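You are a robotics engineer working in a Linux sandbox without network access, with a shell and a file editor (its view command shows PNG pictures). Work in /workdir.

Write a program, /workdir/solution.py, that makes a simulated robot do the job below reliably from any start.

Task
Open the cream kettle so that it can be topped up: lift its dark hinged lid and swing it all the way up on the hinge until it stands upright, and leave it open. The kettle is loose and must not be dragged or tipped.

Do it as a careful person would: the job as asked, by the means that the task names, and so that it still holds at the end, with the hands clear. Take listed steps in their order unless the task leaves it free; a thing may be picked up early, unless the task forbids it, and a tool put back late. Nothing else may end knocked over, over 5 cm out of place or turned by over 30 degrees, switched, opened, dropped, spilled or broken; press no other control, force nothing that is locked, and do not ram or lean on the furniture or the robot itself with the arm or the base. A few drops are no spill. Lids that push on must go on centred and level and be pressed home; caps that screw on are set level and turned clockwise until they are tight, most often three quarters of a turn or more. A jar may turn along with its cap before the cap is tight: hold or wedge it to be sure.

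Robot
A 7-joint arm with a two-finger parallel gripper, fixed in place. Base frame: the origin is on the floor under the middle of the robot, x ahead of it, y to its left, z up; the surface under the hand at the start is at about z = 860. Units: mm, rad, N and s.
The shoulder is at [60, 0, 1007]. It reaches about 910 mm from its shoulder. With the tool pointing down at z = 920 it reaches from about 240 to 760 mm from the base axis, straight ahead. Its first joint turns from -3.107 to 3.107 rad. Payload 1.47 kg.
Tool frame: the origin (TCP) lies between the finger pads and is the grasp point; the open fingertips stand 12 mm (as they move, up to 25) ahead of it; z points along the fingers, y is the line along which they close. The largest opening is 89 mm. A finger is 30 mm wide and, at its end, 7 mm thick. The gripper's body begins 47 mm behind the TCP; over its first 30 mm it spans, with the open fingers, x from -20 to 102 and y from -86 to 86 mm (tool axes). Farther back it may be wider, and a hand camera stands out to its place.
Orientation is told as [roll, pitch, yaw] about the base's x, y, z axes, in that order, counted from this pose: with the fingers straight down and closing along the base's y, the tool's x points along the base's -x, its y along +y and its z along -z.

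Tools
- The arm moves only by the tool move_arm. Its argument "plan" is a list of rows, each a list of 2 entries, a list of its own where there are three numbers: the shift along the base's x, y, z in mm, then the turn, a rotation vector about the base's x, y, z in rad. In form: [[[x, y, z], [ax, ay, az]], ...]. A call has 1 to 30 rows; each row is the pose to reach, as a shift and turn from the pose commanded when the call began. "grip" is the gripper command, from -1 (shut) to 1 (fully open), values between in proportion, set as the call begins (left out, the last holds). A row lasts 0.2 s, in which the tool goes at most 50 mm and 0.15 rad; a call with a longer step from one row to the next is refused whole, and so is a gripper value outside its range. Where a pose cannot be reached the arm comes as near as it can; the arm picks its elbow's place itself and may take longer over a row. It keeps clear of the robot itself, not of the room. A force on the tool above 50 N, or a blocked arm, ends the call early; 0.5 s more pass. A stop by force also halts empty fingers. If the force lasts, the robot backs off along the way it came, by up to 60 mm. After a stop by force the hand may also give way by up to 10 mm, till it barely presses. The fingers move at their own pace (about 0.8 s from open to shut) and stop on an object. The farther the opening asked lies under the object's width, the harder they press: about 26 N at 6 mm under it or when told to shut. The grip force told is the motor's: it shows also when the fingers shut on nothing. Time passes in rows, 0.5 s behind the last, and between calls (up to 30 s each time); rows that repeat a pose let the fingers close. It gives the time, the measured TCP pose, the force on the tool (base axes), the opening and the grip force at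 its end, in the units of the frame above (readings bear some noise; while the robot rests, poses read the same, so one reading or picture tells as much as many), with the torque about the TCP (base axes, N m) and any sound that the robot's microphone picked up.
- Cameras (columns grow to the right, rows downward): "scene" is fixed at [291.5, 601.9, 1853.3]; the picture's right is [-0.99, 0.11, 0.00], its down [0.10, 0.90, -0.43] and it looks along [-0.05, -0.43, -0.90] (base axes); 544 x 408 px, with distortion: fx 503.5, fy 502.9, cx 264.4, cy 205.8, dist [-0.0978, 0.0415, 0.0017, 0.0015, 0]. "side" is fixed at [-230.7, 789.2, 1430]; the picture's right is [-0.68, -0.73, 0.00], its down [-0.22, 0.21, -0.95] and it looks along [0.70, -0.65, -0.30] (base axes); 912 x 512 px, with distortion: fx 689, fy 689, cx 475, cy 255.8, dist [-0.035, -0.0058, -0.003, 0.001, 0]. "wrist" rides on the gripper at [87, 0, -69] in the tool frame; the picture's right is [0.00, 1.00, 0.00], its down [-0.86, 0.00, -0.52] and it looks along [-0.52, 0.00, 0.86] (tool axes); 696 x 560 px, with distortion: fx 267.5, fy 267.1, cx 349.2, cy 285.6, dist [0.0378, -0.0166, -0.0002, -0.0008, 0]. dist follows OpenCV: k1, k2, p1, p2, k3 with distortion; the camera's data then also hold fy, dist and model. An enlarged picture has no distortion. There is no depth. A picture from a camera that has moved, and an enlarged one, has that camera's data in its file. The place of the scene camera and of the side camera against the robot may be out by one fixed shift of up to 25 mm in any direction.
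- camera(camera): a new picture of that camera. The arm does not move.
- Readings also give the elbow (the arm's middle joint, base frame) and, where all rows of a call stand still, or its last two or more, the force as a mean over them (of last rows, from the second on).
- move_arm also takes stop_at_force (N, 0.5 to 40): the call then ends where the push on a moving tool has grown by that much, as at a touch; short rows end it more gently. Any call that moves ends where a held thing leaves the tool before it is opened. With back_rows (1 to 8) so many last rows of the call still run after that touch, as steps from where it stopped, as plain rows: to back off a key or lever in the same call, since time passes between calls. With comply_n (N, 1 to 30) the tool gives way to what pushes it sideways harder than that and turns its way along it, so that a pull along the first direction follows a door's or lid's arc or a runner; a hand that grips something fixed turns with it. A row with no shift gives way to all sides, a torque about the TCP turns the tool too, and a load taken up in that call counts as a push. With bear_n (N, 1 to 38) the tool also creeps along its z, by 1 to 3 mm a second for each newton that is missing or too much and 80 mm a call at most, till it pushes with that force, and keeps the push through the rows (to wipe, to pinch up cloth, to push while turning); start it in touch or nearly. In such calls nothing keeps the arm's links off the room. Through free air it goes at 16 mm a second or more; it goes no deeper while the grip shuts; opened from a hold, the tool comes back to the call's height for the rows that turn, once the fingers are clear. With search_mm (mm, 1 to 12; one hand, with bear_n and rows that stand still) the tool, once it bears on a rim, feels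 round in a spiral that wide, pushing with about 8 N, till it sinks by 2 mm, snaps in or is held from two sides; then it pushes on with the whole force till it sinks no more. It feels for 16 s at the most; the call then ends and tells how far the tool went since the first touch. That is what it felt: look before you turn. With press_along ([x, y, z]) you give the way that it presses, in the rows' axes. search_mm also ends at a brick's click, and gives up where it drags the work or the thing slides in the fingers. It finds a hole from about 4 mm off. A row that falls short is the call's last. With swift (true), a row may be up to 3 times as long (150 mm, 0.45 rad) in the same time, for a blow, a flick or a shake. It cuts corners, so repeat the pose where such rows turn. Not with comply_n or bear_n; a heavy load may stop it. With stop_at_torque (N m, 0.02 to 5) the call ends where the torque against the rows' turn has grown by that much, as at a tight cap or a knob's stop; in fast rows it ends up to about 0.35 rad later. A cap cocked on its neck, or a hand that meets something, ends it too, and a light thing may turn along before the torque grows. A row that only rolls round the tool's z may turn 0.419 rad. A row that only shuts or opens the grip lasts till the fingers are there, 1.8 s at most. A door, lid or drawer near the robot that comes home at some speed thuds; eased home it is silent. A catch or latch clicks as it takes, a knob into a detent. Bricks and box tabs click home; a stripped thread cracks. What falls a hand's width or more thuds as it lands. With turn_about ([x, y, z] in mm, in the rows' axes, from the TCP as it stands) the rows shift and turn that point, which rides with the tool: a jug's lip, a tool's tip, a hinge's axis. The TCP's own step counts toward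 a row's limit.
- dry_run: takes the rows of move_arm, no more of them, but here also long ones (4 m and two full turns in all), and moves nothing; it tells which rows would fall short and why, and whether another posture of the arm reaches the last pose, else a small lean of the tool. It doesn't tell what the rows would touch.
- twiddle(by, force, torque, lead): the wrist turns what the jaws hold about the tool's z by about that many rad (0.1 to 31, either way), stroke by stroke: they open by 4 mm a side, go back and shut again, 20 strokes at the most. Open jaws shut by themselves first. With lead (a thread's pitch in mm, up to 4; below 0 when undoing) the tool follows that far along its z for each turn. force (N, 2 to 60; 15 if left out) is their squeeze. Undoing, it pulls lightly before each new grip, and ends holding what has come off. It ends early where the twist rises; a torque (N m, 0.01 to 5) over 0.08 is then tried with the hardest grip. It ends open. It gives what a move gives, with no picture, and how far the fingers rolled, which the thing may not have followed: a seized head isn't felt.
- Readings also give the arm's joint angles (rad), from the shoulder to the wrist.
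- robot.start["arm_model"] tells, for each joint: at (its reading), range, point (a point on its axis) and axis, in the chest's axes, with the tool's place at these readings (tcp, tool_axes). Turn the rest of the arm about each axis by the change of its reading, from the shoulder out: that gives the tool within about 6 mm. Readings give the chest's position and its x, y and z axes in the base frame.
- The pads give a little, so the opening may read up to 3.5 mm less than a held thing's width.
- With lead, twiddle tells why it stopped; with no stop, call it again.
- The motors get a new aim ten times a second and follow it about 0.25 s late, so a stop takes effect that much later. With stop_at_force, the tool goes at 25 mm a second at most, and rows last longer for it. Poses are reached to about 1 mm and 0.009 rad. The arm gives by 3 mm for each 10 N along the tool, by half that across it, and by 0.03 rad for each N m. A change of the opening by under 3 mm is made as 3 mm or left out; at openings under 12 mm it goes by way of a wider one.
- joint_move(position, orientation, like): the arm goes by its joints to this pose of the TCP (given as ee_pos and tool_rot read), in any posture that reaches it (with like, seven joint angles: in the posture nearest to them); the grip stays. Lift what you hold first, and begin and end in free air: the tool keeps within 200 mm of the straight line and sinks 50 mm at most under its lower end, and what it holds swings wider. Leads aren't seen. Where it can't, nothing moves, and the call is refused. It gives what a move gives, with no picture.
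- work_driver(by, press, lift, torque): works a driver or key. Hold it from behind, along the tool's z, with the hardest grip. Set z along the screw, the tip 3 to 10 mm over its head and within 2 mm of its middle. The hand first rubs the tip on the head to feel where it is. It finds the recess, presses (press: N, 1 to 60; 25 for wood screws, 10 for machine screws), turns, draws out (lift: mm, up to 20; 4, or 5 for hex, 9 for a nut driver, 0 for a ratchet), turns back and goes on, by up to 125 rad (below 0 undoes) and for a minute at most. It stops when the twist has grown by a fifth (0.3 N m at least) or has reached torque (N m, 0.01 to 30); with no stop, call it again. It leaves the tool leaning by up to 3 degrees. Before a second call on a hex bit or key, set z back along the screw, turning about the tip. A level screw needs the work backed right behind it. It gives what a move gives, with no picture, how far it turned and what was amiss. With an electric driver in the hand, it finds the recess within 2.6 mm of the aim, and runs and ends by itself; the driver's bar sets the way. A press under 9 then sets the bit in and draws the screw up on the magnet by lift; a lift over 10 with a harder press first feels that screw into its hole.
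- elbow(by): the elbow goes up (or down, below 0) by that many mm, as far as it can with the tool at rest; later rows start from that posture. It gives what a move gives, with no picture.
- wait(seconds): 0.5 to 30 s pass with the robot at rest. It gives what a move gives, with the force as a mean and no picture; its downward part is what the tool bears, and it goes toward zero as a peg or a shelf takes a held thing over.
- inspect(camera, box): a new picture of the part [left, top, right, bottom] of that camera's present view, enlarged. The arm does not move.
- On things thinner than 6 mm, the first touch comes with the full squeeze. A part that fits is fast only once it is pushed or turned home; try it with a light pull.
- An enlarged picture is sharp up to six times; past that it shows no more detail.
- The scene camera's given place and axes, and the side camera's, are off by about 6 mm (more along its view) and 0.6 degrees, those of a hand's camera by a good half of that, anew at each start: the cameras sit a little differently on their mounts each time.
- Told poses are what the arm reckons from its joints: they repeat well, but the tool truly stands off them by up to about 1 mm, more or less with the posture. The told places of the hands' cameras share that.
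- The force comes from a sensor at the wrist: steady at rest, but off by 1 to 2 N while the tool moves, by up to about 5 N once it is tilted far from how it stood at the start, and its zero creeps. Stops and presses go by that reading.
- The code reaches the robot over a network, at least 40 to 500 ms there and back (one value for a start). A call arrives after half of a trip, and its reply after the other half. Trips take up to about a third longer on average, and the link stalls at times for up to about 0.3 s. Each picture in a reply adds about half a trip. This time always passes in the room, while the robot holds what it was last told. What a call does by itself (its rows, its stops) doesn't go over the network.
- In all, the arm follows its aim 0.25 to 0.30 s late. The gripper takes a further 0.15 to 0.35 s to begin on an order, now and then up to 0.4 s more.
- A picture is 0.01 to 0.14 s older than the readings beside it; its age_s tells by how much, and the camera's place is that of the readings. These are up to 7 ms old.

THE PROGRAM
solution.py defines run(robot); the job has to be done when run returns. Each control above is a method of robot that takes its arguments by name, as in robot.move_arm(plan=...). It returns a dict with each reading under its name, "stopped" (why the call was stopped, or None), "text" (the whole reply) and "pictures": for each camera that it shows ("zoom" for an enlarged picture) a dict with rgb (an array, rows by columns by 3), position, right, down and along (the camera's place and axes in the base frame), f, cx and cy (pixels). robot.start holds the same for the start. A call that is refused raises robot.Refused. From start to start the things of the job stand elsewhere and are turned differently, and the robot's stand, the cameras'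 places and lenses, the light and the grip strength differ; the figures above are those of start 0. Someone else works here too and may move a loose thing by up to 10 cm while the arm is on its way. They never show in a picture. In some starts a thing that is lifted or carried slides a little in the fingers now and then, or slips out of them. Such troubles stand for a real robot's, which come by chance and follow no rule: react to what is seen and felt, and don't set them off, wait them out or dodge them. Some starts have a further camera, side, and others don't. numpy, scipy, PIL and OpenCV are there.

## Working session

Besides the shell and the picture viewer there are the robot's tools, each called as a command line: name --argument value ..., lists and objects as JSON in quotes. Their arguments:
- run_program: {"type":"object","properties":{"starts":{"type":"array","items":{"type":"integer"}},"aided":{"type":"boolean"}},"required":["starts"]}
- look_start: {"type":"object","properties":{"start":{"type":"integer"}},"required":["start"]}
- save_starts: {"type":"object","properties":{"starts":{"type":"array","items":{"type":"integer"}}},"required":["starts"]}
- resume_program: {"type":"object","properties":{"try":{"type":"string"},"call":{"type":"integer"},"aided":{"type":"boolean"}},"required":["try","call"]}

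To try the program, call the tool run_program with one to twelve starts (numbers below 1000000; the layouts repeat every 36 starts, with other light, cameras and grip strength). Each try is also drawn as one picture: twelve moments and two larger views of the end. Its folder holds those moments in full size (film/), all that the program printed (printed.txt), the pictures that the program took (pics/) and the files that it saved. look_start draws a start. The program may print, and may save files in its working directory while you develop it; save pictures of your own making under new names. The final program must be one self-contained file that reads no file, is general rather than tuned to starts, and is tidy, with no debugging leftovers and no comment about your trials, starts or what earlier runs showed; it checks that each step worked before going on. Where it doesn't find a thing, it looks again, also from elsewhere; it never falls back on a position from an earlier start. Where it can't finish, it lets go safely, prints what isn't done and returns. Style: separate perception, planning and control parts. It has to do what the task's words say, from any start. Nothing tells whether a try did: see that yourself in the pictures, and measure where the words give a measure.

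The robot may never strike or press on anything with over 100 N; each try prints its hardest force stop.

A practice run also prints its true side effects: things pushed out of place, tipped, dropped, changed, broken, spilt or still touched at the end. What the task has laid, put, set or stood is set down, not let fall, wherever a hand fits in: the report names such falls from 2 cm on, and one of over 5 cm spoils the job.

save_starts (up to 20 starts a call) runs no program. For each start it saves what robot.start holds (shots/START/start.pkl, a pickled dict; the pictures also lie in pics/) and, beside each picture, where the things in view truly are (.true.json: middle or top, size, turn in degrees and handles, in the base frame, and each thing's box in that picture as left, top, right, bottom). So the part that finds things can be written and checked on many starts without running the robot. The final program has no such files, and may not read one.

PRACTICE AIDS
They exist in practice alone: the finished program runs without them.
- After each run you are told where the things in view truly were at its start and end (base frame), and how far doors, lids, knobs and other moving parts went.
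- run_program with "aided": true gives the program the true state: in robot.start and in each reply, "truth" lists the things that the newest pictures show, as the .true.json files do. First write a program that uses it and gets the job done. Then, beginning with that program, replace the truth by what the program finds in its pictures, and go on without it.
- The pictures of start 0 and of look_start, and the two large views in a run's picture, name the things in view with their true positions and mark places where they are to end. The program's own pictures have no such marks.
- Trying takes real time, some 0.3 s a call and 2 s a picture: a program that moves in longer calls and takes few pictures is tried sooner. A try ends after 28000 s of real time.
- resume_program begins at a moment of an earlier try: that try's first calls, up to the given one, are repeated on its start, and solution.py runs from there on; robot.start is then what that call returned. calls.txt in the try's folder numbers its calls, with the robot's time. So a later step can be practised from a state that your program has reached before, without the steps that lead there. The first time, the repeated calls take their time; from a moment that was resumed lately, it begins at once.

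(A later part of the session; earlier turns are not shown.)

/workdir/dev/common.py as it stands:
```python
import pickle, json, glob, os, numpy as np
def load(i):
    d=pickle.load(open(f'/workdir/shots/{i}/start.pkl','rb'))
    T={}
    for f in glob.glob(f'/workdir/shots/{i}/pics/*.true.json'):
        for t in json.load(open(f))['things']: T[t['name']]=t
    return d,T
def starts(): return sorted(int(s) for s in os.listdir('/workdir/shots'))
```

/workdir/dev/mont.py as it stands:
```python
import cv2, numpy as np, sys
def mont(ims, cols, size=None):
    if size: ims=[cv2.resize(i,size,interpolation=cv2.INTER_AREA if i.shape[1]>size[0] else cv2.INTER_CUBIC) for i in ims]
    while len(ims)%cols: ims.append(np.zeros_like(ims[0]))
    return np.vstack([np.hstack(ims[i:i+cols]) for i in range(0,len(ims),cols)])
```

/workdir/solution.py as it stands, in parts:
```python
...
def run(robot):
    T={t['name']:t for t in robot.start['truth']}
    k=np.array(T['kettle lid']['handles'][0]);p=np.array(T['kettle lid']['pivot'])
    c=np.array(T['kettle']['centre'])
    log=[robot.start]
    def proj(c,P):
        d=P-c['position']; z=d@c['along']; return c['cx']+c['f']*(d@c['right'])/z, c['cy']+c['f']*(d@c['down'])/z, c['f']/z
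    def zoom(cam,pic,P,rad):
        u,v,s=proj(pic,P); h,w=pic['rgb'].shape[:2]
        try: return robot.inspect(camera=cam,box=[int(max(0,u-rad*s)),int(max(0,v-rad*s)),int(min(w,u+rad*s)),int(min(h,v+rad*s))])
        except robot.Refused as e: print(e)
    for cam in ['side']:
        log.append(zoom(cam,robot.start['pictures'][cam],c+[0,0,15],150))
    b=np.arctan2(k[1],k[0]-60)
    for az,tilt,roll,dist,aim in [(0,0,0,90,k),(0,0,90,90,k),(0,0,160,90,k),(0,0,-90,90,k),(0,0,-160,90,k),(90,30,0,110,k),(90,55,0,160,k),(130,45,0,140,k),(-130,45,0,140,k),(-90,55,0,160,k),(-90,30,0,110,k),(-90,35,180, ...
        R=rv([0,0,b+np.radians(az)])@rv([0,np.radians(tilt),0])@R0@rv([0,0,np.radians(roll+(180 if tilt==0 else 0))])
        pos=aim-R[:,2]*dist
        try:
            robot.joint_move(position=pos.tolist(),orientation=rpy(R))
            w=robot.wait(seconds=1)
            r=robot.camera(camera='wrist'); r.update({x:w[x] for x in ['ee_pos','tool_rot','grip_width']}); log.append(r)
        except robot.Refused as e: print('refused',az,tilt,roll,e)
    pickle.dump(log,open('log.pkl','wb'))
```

run_program --starts '[2,14,6,20]' --aided true

```text
start 2: the program ran to its end; ended at 64 s after 40 calls; force stops 0; side effects: none; picture: runs/007_start2/film.png
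truly, at the start (base frame, mm): kettle lid middle [300.0, 394.0, 1059.0], turned to -0.0 degrees (shut 0.0, open 82.0); kettle middle [326.0, 383.0, 958.0], turned -21.0 degrees; kettle switch middle [314.0, 285.0, 882.0], turned to -0.0 degrees (shut 0.0, open 14.0)
truly, at the end (base frame, mm): kettle lid middle [300.0, 394.0, 1059.0], turned to -0.0 degrees (shut 0.0, open 82.0); kettle middle [326.0, 383.0, 958.0], turned -21.0 degrees; kettle switch middle [314.0, 285.0, 882.0], turned to -0.0 degrees (shut 0.0, open 14.0)
truly, parts that move: kettle lid turns from 0 (shut) to 82 (open) degrees: -0 at the start, -0 to -0 on the way, -0 at the end; kettle switch turns from 0 (shut) to 14 (open) degrees: -0 at the start, -0 to -0 on the way, -0 at the end

start 14: the program ran to its end; ended at 69 s after 40 calls; force stops 0; side effects: none; picture: runs/007_start14/film.png
truly, at the start (base frame, mm): kettle lid middle [397.0, 394.0, 1059.0], turned to -0.0 degrees (shut 0.0, open 82.0); kettle middle [418.0, 412.0, 958.0], turned 42.0 degrees
truly, at the end (base frame, mm): kettle lid middle [397.0, 394.0, 1059.0], turned to -0.0 degrees (shut 0.0, open 82.0); kettle middle [418.0, 412.0, 958.0], turned 42.0 degrees; kettle switch middle [501.0, 357.0, 882.0], turned to -0.0 degrees (shut 0.0, open 14.0); salt drum lid middle [730.0, 467.0, 996.0], turned -57.0 degrees
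truly, parts that move: kettle lid turns from 0 (shut) to 82 (open) degrees: -0 at the start, -0 to -0 on the way, -0 at the end; kettle switch turns from 0 (shut) to 14 (open) degrees: -0 at the start, -0 to -0 on the way, -0 at the end

start 6: the program ran to its end; ended at 63 s after 40 calls; force stops 0; side effects: none; picture: runs/007_start6/film.png
truly, at the start (base frame, mm): kettle lid middle [417.0, 386.0, 1059.0], turned to -0.0 degrees (shut 0.0, open 82.0); kettle middle [400.0, 364.0, 958.0], turned -126.0 degrees
truly, at the end (base frame, mm): kettle lid middle [417.0, 386.0, 1059.0], turned to -0.0 degrees (shut 0.0, open 82.0); kettle middle [400.0, 364.0, 958.0], turned -126.0 degrees; kettle switch middle [308.0, 401.0, 882.0], turned to -0.0 degrees (shut 0.0, open 14.0)
truly, parts that move: kettle lid turns from 0 (shut) to 82 (open) degrees: -0 at the start, -0 to -0 on the way, -0 at the end; kettle switch turns from 0 (shut) to 14 (open) degrees: -0 at the start, -0 to -0 on the way, -0 at the end

start 20: the program ran to its end; ended at 65 s after 40 calls; force stops 0; side effects: none; picture: runs/007_start20/film.png
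truly, at the start (base frame, mm): kettle lid middle [362.0, 368.0, 1059.0], turned to -0.0 degrees (shut 0.0, open 82.0); kettle middle [340.0, 385.0, 958.0], turned 146.0 degrees
truly, at the end (base frame, mm): kettle lid middle [362.0, 368.0, 1059.0], turned to -0.0 degrees (shut 0.0, open 82.0); kettle middle [340.0, 385.0, 958.0], turned 146.0 degrees; kettle switch middle [374.0, 478.0, 882.0], turned to -0.0 degrees (shut 0.0, open 14.0)
truly, parts that move: kettle lid turns from 0 (shut) to 82 (open) degrees: -0 at the start, -0 to -0 on the way, -0 at the end; kettle switch turns from 0 (shut) to 14 (open) degrees: -0 at the start, -0 to -0 on the way, -0 at the end
```

```bash
cd /workdir/dev; python3 -c "
from mont import *
import pickle
L=pickle.load(open('../runs/007_start14/log.pkl','rb'))
ims=[list(r['pictures'].values())[0]['rgb'][:,:,::-1] for r in L[1:]]
ims=[ims[i] for i in (0,1,2,6,7,8,10,12)]
L=pickle.load(open('../runs/007_start6/log.pkl','rb'))
ims.append(L[1]['pictures']['zoom']['rgb'][:,:,::-1])
cv2.imwrite('m0.png',mont(ims,3,(600,483)))
"
```

```text
(no output)
```

View /workdir/dev/m0.png

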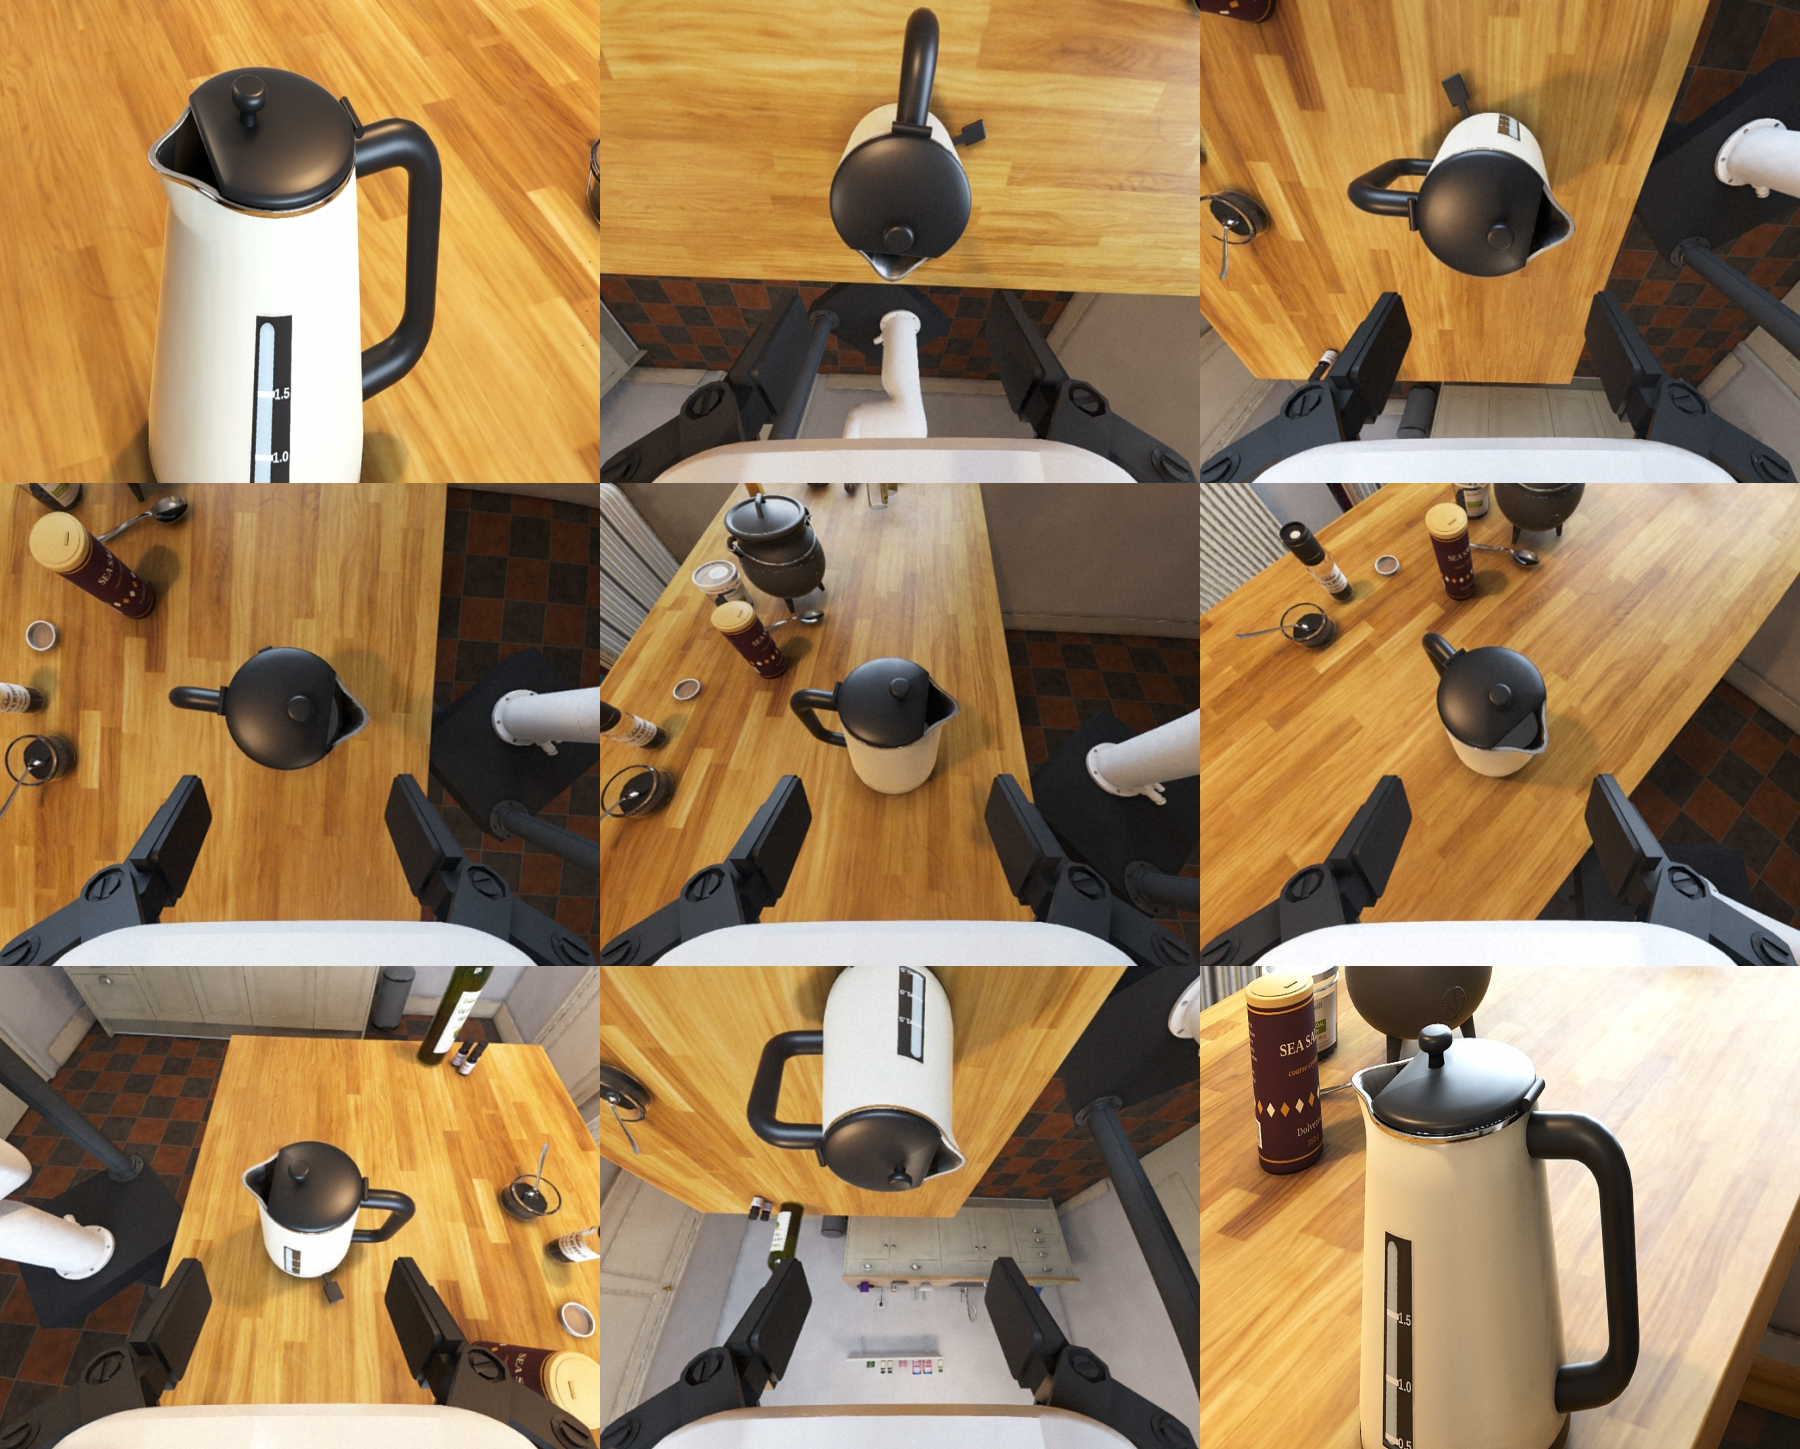

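```bash
cd /workdir/dev; cat > rect.py <<'E'
from mont import *
import pickle
def proj(c,P):
    R=np.array([c['right'],c['down'],c['along']]); K=np.array([[c['f'],0,c['cx']],[0,c.get('fy',c['f']),c['cy']],[0,0,1]])
    Q=(P.reshape(-1,3)-c['position'])@R.T
    return cv2.projectPoints(Q,np.zeros(3),np.zeros(3),K,np.array(c.get('dist',np.zeros(5)),float))[0].reshape(P.shape[:-1]+(2,)).astype(np.float32)
ims=[]
for s,i in [(14,1),(14,13)]:
    L=pickle.load(open(f'../runs/007_start{s}/log.pkl','rb'))
    T={t['name']:t for t in L[0]['truth']}
    k=np.array(T['kettle lid']['handles'][0]);h=np.array(T['kettle']['handles'][0]);u=k-h;u[2]=0;u/=np.linalg.norm(u)
    o=np.array(T['kettle lid']['centre']);o[2]=860
    X,Z=np.meshgrid(np.arange(-150,100,1/3),np.arange(240,-20,-1/3))
    c=list(L[i]['pictures'].values())[0]
    m=proj(c,o+X[...,None]*u+Z[...,None]*np.array([0,0,1]))
    im=cv2.remap(np.ascontiguousarray(c['rgb'][:,:,::-1]),m,None,cv2.INTER_CUBIC)
    for x in range(-140,100,20): cv2.line(im,((x+150)*3,0),((x+150)*3,780),(255,128,0),1);cv2.putText(im,str(x),((x+150)*3,770),0,.45,(255,0,0))
    for z in range(0,240,20): cv2.line(im,(0,(240-z)*3),(750,(240-z)*3),(255,128,0),1);cv2.putText(im,str(z),(0,(240-z)*3),0,.45,(255,0,0))
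    ims.append(im)
cv2.imwrite('m0.png',mont(ims,2))
L=pickle.load(open(f'../runs/007_start14/log.pkl','rb'))
im=L[7]['pictures']['wrist']['rgb'][320:540,100:300,::-1]
im=(255*(im/255.)**0.6).astype(np.uint8)
cv2.imwrite('m1.png',cv2.resize(im,None,fx=4,fy=4,interpolation=cv2.INTER_CUBIC))
from common import *
for i in starts()[:12]:
    d,T=load(i);c=d['pictures']['wrist']
    from scipy.spatial.transform import Rotation as Rot
    R=Rot.from_euler('xyz',d['tool_rot']).as_matrix()@np.diag([-1,1,-1])
    print(np.round(R.T@(c['position']-d['ee_pos']),1),np.round(R.T@c['along'],3),np.round(R.T@c['right'],3),c['f'],c['cx'],c['cy'],c['dist'],d['grip_width'])
E
python3 rect.py
```

```text
[ 86.2   0.7 -69.4] [-0.517  0.001  0.856] [ 0.001  1.    -0.   ] 267.5 349.2 285.6 [ 0.0378 -0.0166 -0.0002 -0.0008  0.    ] 88.7
[ 86.2   0.4 -68.1] [-0.517 -0.     0.856] [0. 1. 0.] 267.5 349.2 285.6 [ 0.0378 -0.0166 -0.0002 -0.0008  0.    ] 88.8
[ 86.1  -0.6 -68.9] [-0.517  0.     0.856] [0.001 1.    0.   ] 267.5 349.2 285.6 [ 0.0378 -0.0166 -0.0002 -0.0008  0.    ] 88.9
[ 86.5   0.5 -69.1] [-0.518  0.001  0.855] [ 0.     1.    -0.001] 267.5 349.2 285.6 [ 0.0378 -0.0166 -0.0002 -0.0008  0.    ] 88.9
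[ 87.7   0.  -69.3] [-0.516  0.     0.856] [-0.     1.    -0.001] 267.5 349.2 285.6 [ 0.0378 -0.0166 -0.0002 -0.0008  0.    ] 88.9
[ 86.8   0.7 -69.2] [-0.518 -0.001  0.856] [0.    1.    0.001] 267.5 349.2 285.6 [ 0.0378 -0.0166 -0.0002 -0.0008  0.    ] 88.9
[ 87.2  -0.1 -69.5] [-0.517  0.001  0.856] [ 0.     1.    -0.001] 267.5 349.2 285.6 [ 0.0378 -0.0166 -0.0002 -0.0008  0.    ] 88.8
[ 86.2  -0.6 -69.4] [-0.518 -0.     0.855] [0.    1.    0.001] 267.5 349.2 285.6 [ 0.0378 -0.0166 -0.0002 -0.0008  0.    ] 88.8
[ 86.9   0.5 -69.4] [-0.516 -0.     0.857] [0.001 1.    0.001] 267.5 349.2 285.6 [ 0.0378 -0.0166 -0.0002 -0.0008  0.    ] 88.9
[ 86.5   0.8 -69.3] [-0.518  0.     0.856] [-0.  1. -0.] 267.5 349.2 285.6 [ 0.0378 -0.0166 -0.0002 -0.0008  0.    ] 88.8
[ 86.2  -0.5 -68.8] [-0.517  0.001  0.856] [-0.     1.    -0.001] 267.5 349.2 285.6 [ 0.0378 -0.0166 -0.0002 -0.0008  0.    ] 88.8
[ 86.1   0.3 -69.2] [-0.517  0.002  0.856] [ 0.001  1.    -0.001] 267.5 349.2 285.6 [ 0.0378 -0.0166 -0.0002 -0.0008  0.    ] 88.9
```

View /workdir/dev/m0.png

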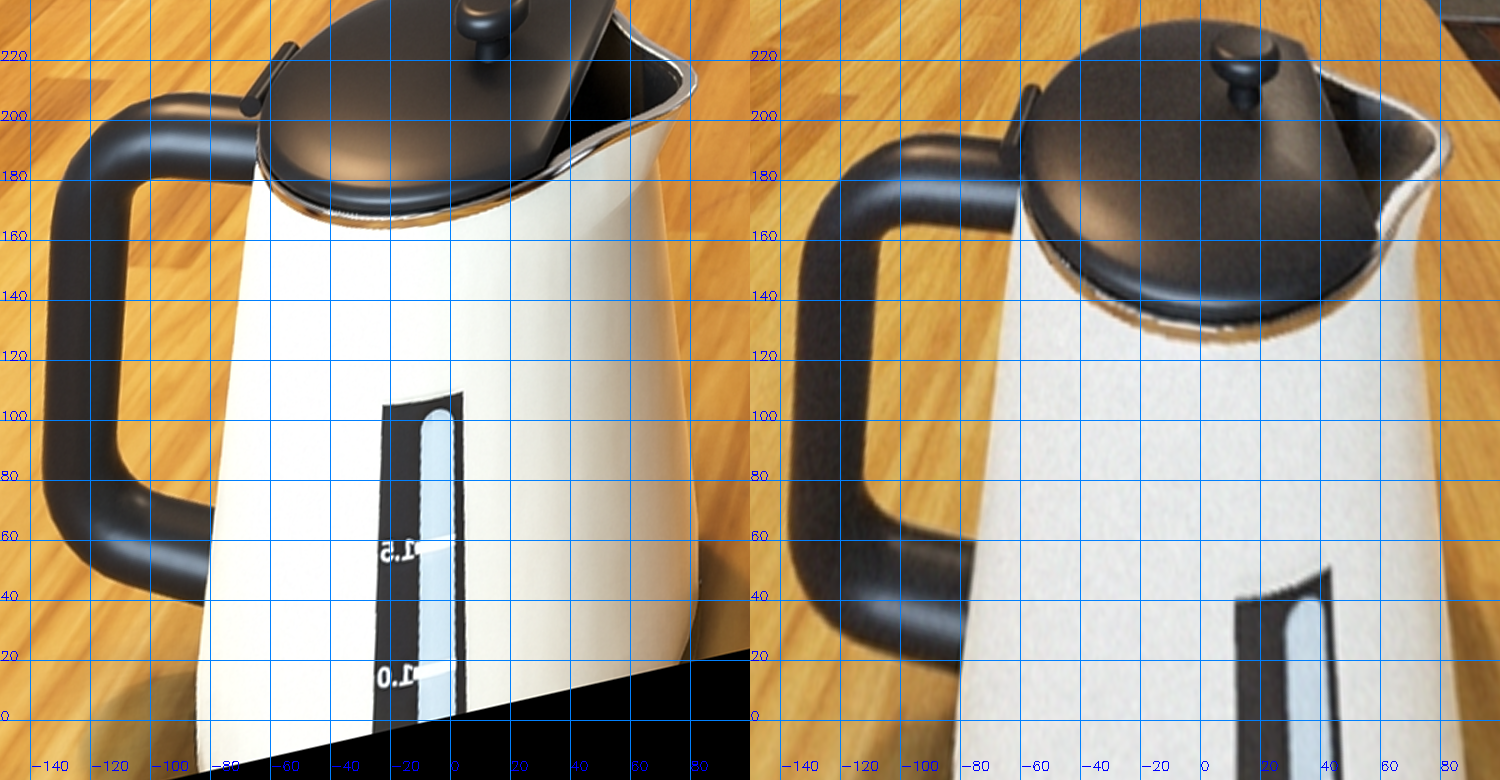

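View /workdir/dev/m1.png

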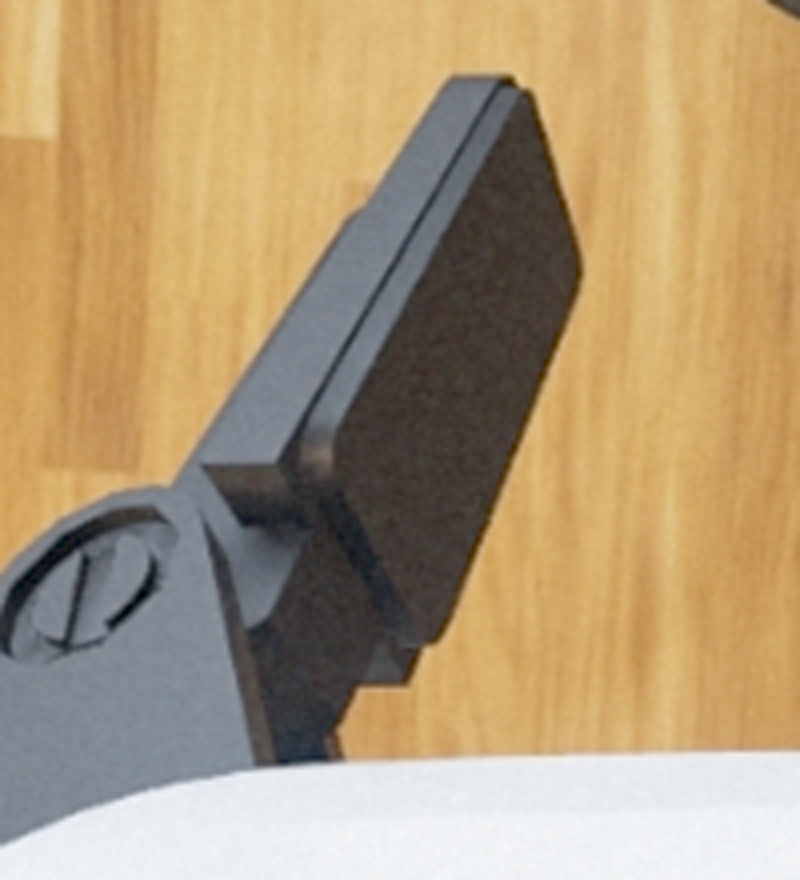

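```bash
cd /workdir/dev; cat > kin.py <<'E'
import numpy as np, time
from scipy.spatial.transform import Rotation as Rot
from common import *
def rv(v): return Rot.from_rotvec(v).as_matrix()
class Arm:
    def __init__(s,start):
        m=start['arm_model']; o=np.array(start['chest position'])
        s.at=np.array(m['at']); s.lo,s.hi=np.array(m['range']).T
        s.pt=np.array(m['point'])+o; s.ax=np.array(m['axis']); s.tcp=np.array(m['tcp'])+o; s.R=np.array(m['tool_axes']).T
    def fk(s,q):
        n=len(q); R=np.tile(np.eye(3),(n,1,1)); t=np.zeros((n,3)); P=[];A=[]
        for i in range(7):
            P.append(R@s.pt[i]+t); A.append(R@s.ax[i])
            R=R@rv(np.outer(q[:,i]-s.at[i],s.ax[i])); t=P[-1]-R@s.pt[i]
        return R@s.tcp+t,R@s.R,np.stack(P,1),np.stack(A,1)
    def ik(s,q,p,R,it=40):
        for _ in range(it):
            p0,R0,P,A=s.fk(q)
            e=np.hstack([(p-p0)/300,Rot.from_matrix(R@R0.transpose(0,2,1)).as_rotvec()])
            J=np.concatenate([np.cross(A,p0[:,None]-P)/300,A],2).transpose(0,2,1)
            dq=(J.transpose(0,2,1)@np.linalg.solve(J@J.transpose(0,2,1)+0.002*np.eye(6),e[...,None]))[...,0]
            dq/=np.maximum(1,np.abs(dq).max(1,keepdims=True)/0.3)
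            q=np.clip(q+dq,s.lo+.1,s.hi-.1)
        return q,np.linalg.norm(e,axis=1)*300,np.linalg.svd(J,compute_uv=False)[:,-1]
R0=np.diag([-1.,1,-1])
AZ=np.arange(-180,180,15);TI=np.array([-25,-12,0,15,30,45,60,70,80])
def table(arm,knob,yaw,back=40):
    u=np.array([np.cos(yaw),np.sin(yaw),0]);a=np.cross(u,[0,0,1]);piv=knob-74.3*u-[0,0,23]
    C=[(z,t) for t in TI for z in AZ]
    R=np.array([rv([0,0,yaw+np.radians(z)])@rv([0,np.radians(t),0])@R0 for z,t in C])
    P=knob-R@np.array([-5,0,17.])
    W=[(P-back*R[:,:,2],R)]+[(piv+(P-piv)@rv(a*d).T,rv(a*d)@R) for d in np.radians(np.linspace(0,84,7))]
    W.append((W[-1][0]-25*W[-1][1][:,:,2],W[-1][1]))
    best=np.zeros(len(C))
    for q7 in (-2.2,0,2.2):
      for q5 in (0,):
        w=P-250*R[:,:,2]
        q=np.tile([0,0.2,0,1.3,q5,1.5,q7],(len(C),1));q[:,0]=np.arctan2(w[:,1],w[:,0]-60)
        sm=np.ones(len(C))
        for i,(p,r) in enumerate(W):
            q,e,s=arm.ik(q,p,r,30 if i==0 else 8); sm=np.minimum(sm,np.where(e<1,s,0))
        best=np.maximum(best,sm)
    return best.reshape(len(TI),len(AZ))
if __name__=='__main__':
    for i in (0,3,4,5,7,10,14):
        d,T=load(i);arm=Arm(d);t=time.time()
        tb=table(arm,np.array(T['kettle lid']['handles'][0]),np.radians(T['kettle']['yaw']+180))
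        print(i,time.time()-t); print('    '+''.join('%3d'%(z/15) for z in AZ))
        for t,row in zip(TI,tb): print('%4d'%t+''.join('%3d'%(x*100) if x else '  .' for x in row))
    for r in range(350,901,50):
        print(r,[ '%3d'%(table(arm,np.array([60+r*.7,r*.714,1082]),np.radians(rel+180+45.6))>0.05).sum() for rel in range(0,181,20)])
E
python3 kin.py
```

```text
0 0.32971882820129395
    -12-11-10 -9 -8 -7 -6 -5 -4 -3 -2 -1  0  1  2  3  4  5  6  7  8  9 10 11
 -25 22 28 32 35  .  .  . 39 39 37 35 32 28 21  8  .  .  .  .  .  .  .  . 10
 -12 23 26 29 31  .  .  .  . 33 32 31 28 26 22 18 12  4  .  .  .  .  5 13 18
   0 24 24 24 24  .  .  .  . 25 25 24 24 24 24 24 23 23 23 23 23 23 23 23 24
  15 26 22 17 10  .  .  .  .  .  . 11 18 23 26 29 31 33 34 34 34 34 33 31 29
  30 28 21  1  .  .  .  .  .  .  .  .  7 22 29 33 33 37 37 37 39 40 38 36 33
  45 31 20  .  .  .  .  .  .  .  .  .  . 20 28 31 29 29 29 25 25 31 39 41 37
  60 34 21  .  .  .  .  .  .  .  .  .  . 18 29 32 31 29 18 13 15 24 38 43 40
  70 35 22  .  .  .  .  .  .  .  .  .  . 18 30 34 32 24  5 13 17 26 39 45 42
  80 37 23  .  .  .  .  .  .  .  .  .  . 18 31 36 32 21 14 14 23 31 40 43 44
3 0.3311948776245117
    -12-11-10 -9 -8 -7 -6 -5 -4 -3 -2 -1  0  1  2  3  4  5  6  7  8  9 10 11
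 -25  .  .  .  .  .  .  .  .  6  .  . 15 22 23 17  .  .  .  .  .  .  .  .  .
 -12  .  .  .  .  .  .  .  .  .  .  .  .  3  .  .  .  .  .  .  .  .  .  .  .
   0  .  .  .  .  .  .  .  .  .  .  .  .  .  .  .  .  .  .  .  .  .  .  .  .
  15  9  .  .  .  .  .  .  .  .  .  .  .  .  .  .  .  .  .  .  .  .  8 11 12
  30 22 26  .  .  .  .  .  .  .  .  .  .  .  .  .  .  .  .  .  .  .  .  7 15
  45 21  .  .  .  .  .  .  .  .  .  .  .  .  .  .  .  .  .  .  .  .  .  . 11
  60 20 34  .  .  .  .  .  .  .  .  .  .  .  .  .  .  .  .  .  .  .  .  .  .
  70 22  .  .  .  .  .  .  .  .  .  .  .  .  .  .  .  .  .  .  .  9  .  .  .
  80 27  .  .  .  .  .  .  .  .  .  .  .  .  .  .  .  .  .  .  .  .  . 30  .
4 0.3307991027832031
    -12-11-10 -9 -8 -7 -6 -5 -4 -3 -2 -1  0  1  2  3  4  5  6  7  8  9 10 11
 -25  .  .  .  .  .  .  .  .  .  .  .  .  .  .  .  .  .  .  .  .  .  .  .  .
 -12  .  .  .  .  .  .  .  .  .  .  .  .  .  .  .  .  .  .  .  .  .  .  .  .
   0  .  .  .  .  .  .  .  .  .  .  .  .  .  .  .  .  .  .  .  .  .  .  .  .
  15  .  .  .  .  .  .  .  .  .  .  .  .  .  .  .  .  .  .  .  .  .  .  .  .
  30  .  .  .  .  .  .  .  .  .  .  .  .  .  .  .  .  .  .  .  .  .  .  .  .
  45  .  .  .  .  .  .  .  .  .  .  .  .  .  .  .  .  .  .  .  .  .  .  .  .
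  60  .  .  .  .  .  .  .  .  .  .  .  .  .  .  .  .  .  .  .  .  .  .  .  .
  70  .  .  .  .  .  .  .  .  .  .  .  .  .  .  .  .  5 17 21 22 19  .  .  .
  80  .  .  .  .  .  .  .  .  .  .  .  .  .  .  . 17 25 30 32 34 29  .  .  .
5 0.3294484615325928
    -12-11-10 -9 -8 -7 -6 -5 -4 -3 -2 -1  0  1  2  3  4  5  6  7  8  9 10 11
 -25  .  .  .  .  6  .  . 21 18 10  .  .  .  .  .  .  .  .  .  .  .  .  .  .
 -12  .  .  .  .  .  .  .  .  .  .  .  .  .  .  .  .  .  .  .  .  .  .  .  .
   0  .  .  .  .  .  .  .  .  .  .  .  .  .  .  .  .  .  .  .  .  .  .  .  .
  15  .  .  .  .  .  .  .  .  .  .  .  .  .  .  .  .  .  .  .  .  .  .  .  .
  30  .  .  .  .  .  .  .  .  .  .  .  .  .  .  .  . 14 21 25 25 23 17  .  .
  45  .  .  .  .  .  .  .  .  .  .  .  .  .  .  . 20 29 26 23 28 33 30 22  .
  60  .  .  .  .  .  .  .  .  .  .  .  .  .  . 13 29 21 11  5 19 35 35 29  7
  70  .  .  .  .  .  .  .  .  .  .  .  .  .  . 19 30 18  3  9 20 31 37 32 13
  80  .  .  .  .  .  .  .  .  .  .  .  .  .  . 23 28 10  . 21 26 36 40 35 17
7 0.3296189308166504
    -12-11-10 -9 -8 -7 -6 -5 -4 -3 -2 -1  0  1  2  3  4  5  6  7  8  9 10 11
 -25  .  .  .  .  .  .  .  .  .  .  .  . 16 24 28 30  .  .  .  .  .  .  .  .
 -12  .  .  .  .  .  .  .  .  .  .  .  .  .  3 12 15  .  .  .  .  .  .  .  .
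   0  .  .  .  .  .  .  .  .  .  .  .  .  .  .  .  .  .  .  .  .  .  .  .  .
  15  .  8 14 17 18 17 14  8  .  .  .  .  .  .  .  .  .  .  .  .  .  .  .  .
  30 19 26 30 32 31 29 29 26 19  .  .  .  .  .  .  .  .  .  .  .  .  .  .  .
  45 28 34 33 24 16 12 11 15 22 14  .  .  .  .  .  .  .  .  .  .  .  .  . 14
  60 33 36 28 15  3  .  .  .  9 21  .  .  .  .  .  .  .  .  .  .  .  .  . 21
  70 36 39 30 17  . 14  .  . 10 24  .  .  .  .  .  .  .  .  .  .  .  .  . 24
  80 38 42 34  .  .  . 22  . 18 27  .  .  .  .  .  .  .  .  .  .  .  .  . 23
10 0.32410383224487305
    -12-11-10 -9 -8 -7 -6 -5 -4 -3 -2 -1  0  1  2  3  4  5  6  7  8  9 10 11
 -25  .  .  .  .  .  .  .  .  .  .  .  .  .  .  .  .  .  .  .  .  .  .  .  .
 -12  .  .  .  .  .  .  .  .  .  .  .  .  .  .  .  .  .  .  .  .  .  .  .  .
   0  .  .  .  .  .  .  .  .  .  .  .  .  .  .  .  .  .  .  .  .  .  .  .  .
  15  .  .  .  .  .  .  .  .  .  .  .  .  .  .  .  .  .  .  .  .  .  .  .  .
  30  .  .  .  .  .  .  .  .  .  .  .  .  .  .  .  .  .  .  .  .  .  .  .  .
  45  .  .  .  .  .  .  .  .  .  .  .  .  .  .  .  .  . 14 20 20 14  .  .  .
  60  .  .  .  .  .  .  .  .  .  .  .  .  .  .  .  . 21 22 16 24 27 20  .  .
  70  .  .  .  .  .  .  .  .  .  .  .  .  .  .  . 12 25 10 14 16 34 26  .  .
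  80  .  .  .  .  .  .  .  .  .  .  .  .  .  .  . 19 18  5 23 20 29 29 12  .
14 0.32096433639526367
    -12-11-10 -9 -8 -7 -6 -5 -4 -3 -2 -1  0  1  2  3  4  5  6  7  8  9 10 11
 -25  .  .  .  .  .  .  .  .  .  .  .  .  .  .  .  .  .  .  .  .  .  .  .  .
 -12  .  .  .  .  .  .  .  .  .  .  .  .  .  .  .  .  .  .  .  .  .  .  .  .
   0  .  .  .  .  .  .  .  .  .  .  .  .  .  .  .  .  .  .  .  .  .  .  .  .
  15  .  .  .  .  .  .  .  .  .  .  .  .  .  .  .  .  .  .  .  .  .  .  .  .
  30  .  .  .  .  .  .  .  .  .  .  .  .  .  .  .  .  .  .  .  .  .  .  .  .
  45  .  .  .  .  .  .  .  .  .  .  .  .  .  .  .  .  .  .  .  .  .  .  .  .
  60  .  .  .  .  .  .  .  .  .  .  .  .  .  .  .  .  .  .  .  .  .  .  .  .
  70  .  .  .  .  .  .  .  .  .  .  .  .  .  .  .  .  .  .  .  .  .  .  .  .
  80  .  .  .  .  .  .  .  .  .  .  .  .  .  .  .  .  6 13 17 20 10  .  .  .
350 [' 61', ' 60', ' 84', '144', '174', '170', '144', '116', ' 41', ' 11']
400 [' 41', ' 41', ' 58', '102', '162', '173', '149', '113', ' 39', ' 11']
450 [' 18', ' 22', ' 39', ' 68', '141', '171', '147', '114', ' 53', ' 26']
500 ['  0', ' 12', ' 29', ' 53', '122', '152', '140', '118', ' 70', ' 46']
550 ['  0', '  5', ' 21', ' 35', ' 80', '132', '119', ' 97', ' 72', ' 76']
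600 ['  0', '  0', ' 12', ' 28', ' 56', ' 98', ' 96', ' 68', ' 48', ' 50']
650 ['  0', '  0', '  7', ' 18', ' 44', ' 73', ' 59', ' 51', ' 29', ' 19']
700 ['  0', '  0', '  2', ' 16', ' 31', ' 51', ' 43', ' 31', ' 16', '  7']
750 ['  0', '  0', '  0', '  8', ' 25', ' 42', ' 36', ' 27', ' 15', ' 13']
800 ['  0', '  0', '  0', '  2', ' 16', ' 29', ' 24', ' 21', '  9', '  4']
850 ['  0', '  0', '  0', '  0', '  6', ' 17', ' 14', ' 12', '  2', '  0']
900 ['  0', '  0', '  0', '  0', '  0', '  7', '  4', '  0', '  0', '  0']
```

```bash
cd /workdir/dev; python3 -c "
import pickle,numpy as np
from scipy.spatial.transform import Rotation as Rot
for s in (2,14):
  L=pickle.load(open(f'../runs/007_start{s}/log.pkl','rb'))
  for d in [L[0]]+L[2:]:
    c=d['pictures']['wrist']
    R=Rot.from_euler('xyz',d['tool_rot']).as_matrix()@np.diag([-1,1,-1])
    print(s,np.round(R.T@(c['position']-d['ee_pos']),1),np.round(R.T@c['along'],4),np.round(R.T@c['right'],4),d['grip_width'])
"
```

```text
2 [ 86.1  -0.6 -68.9] [-5.171e-01  5.000e-04  8.559e-01] [1.2e-03 1.0e+00 3.0e-04] 88.9
2 [ 86.4   1.  -69.5] [-0.5161 -0.0009  0.8566] [4.0e-04 1.0e+00 1.2e-03] 88.9
2 [ 87.2   0.3 -69.4] [-5.170e-01  3.000e-04  8.561e-01] [1.3000e-03 1.0001e+00 4.0000e-04] 88.9
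2 [ 86.9  -0.5 -69.3] [-5.174e-01  8.000e-04  8.558e-01] [ 3.e-04  1.e+00 -7.e-04] 88.9
2 [ 86.1  -0.4 -69.5] [-0.5164 -0.0009  0.8563] [-1.e-04  1.e+00  9.e-04] 88.9
2 [ 86.9  -0.5 -69.4] [-5.163e-01  3.000e-04  8.564e-01] [-2.e-04  1.e+00 -5.e-04] 88.9
2 [ 87.4  -0.1 -69. ] [-5.172e-01  8.000e-04  8.558e-01] [ 1.3e-03  1.0e+00 -1.0e-04] 88.9
2 [ 86.8   0.6 -68.8] [-5.167e-01 -5.000e-04  8.561e-01] [5.000e-04 9.999e-01 8.000e-04] 88.9
2 [ 86.8   0.4 -68.7] [-5.185e-01  2.000e-04  8.550e-01] [5.e-04 1.e+00 1.e-04] 88.9
2 [ 86.2   0.5 -69.4] [-5.164e-01 -6.000e-04  8.564e-01] [-3.e-04  1.e+00  4.e-04] 88.9
2 [ 86.1  -0.2 -69.8] [-5.17e-01 -5.00e-04  8.56e-01] [4.e-04 1.e+00 8.e-04] 88.9
2 [ 86.2  -0.1 -69.8] [-5.167e-01 -1.000e-04  8.562e-01] [3.0000e-04 1.0001e+00 2.0000e-04] 88.9
2 [ 87.    0.1 -69.6] [-0.5179  0.0016  0.8555] [ 1.5e-03  1.0e+00 -9.0e-04] 88.9
2 [ 86.2  -0.2 -69.2] [-5.172e-01  1.000e-04  8.558e-01] [9.000e-04 9.999e-01 3.000e-04] 88.9
14 [ 87.1  -0.6 -69.7] [-0.5153 -0.0015  0.8571] [-1.4e-03  1.0e+00  9.0e-04] 88.9
14 [ 86.3   0.1 -69.1] [-0.5178 -0.0022  0.8554] [-0.0016  1.      0.0015] 88.9
14 [ 86.8   0.5 -69.1] [-0.5177 -0.      0.8555] [-0.0024  1.     -0.0013] 88.9
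14 [ 87.5   0.4 -69.4] [-5.157e-01 -4.000e-04  8.568e-01] [-0.0023  1.     -0.001 ] 88.9
14 [ 86.5  -0.7 -69.6] [-0.5166 -0.0026  0.8563] [-0.0022  0.9999  0.0016] 88.9
14 [ 87.3  -0.2 -69.4] [-5.153e-01  2.000e-04  8.570e-01] [-8.e-04  1.e+00 -7.e-04] 88.9
14 [ 86.3   0.5 -69.5] [-0.5183  0.0023  0.8552] [ 0.      1.     -0.0027] 88.9
14 [ 86.8   0.5 -69.2] [-0.5183  0.0029  0.8552] [-3.0e-04  1.0e+00 -3.7e-03] 88.9
14 [ 86.4   0.4 -69.8] [-0.5187  0.0018  0.855 ] [-4.0e-04  1.0e+00 -2.3e-03] 88.9
14 [ 86.4  -0.8 -69.9] [-0.5166 -0.0011  0.8563] [-2.6000e-03  1.0001e+00 -4.0000e-04] 88.9
14 [ 86.9  -0.5 -69.3] [-0.5159 -0.0014  0.8566] [-1.8e-03  1.0e+00  5.0e-04] 88.9
14 [ 86.9  -0.5 -69.3] [-0.5172 -0.0022  0.8558] [-0.0021  1.      0.0012] 88.9
14 [ 86.7   0.9 -69.3] [-0.5176 -0.0016  0.8556] [-2.5000e-03  1.0001e+00  4.0000e-04] 88.9
14 [ 87.   -0.6 -69.1] [-0.516  -0.0026  0.8565] [-9.0000e-04  1.0001e+00  2.5000e-03] 88.9
```

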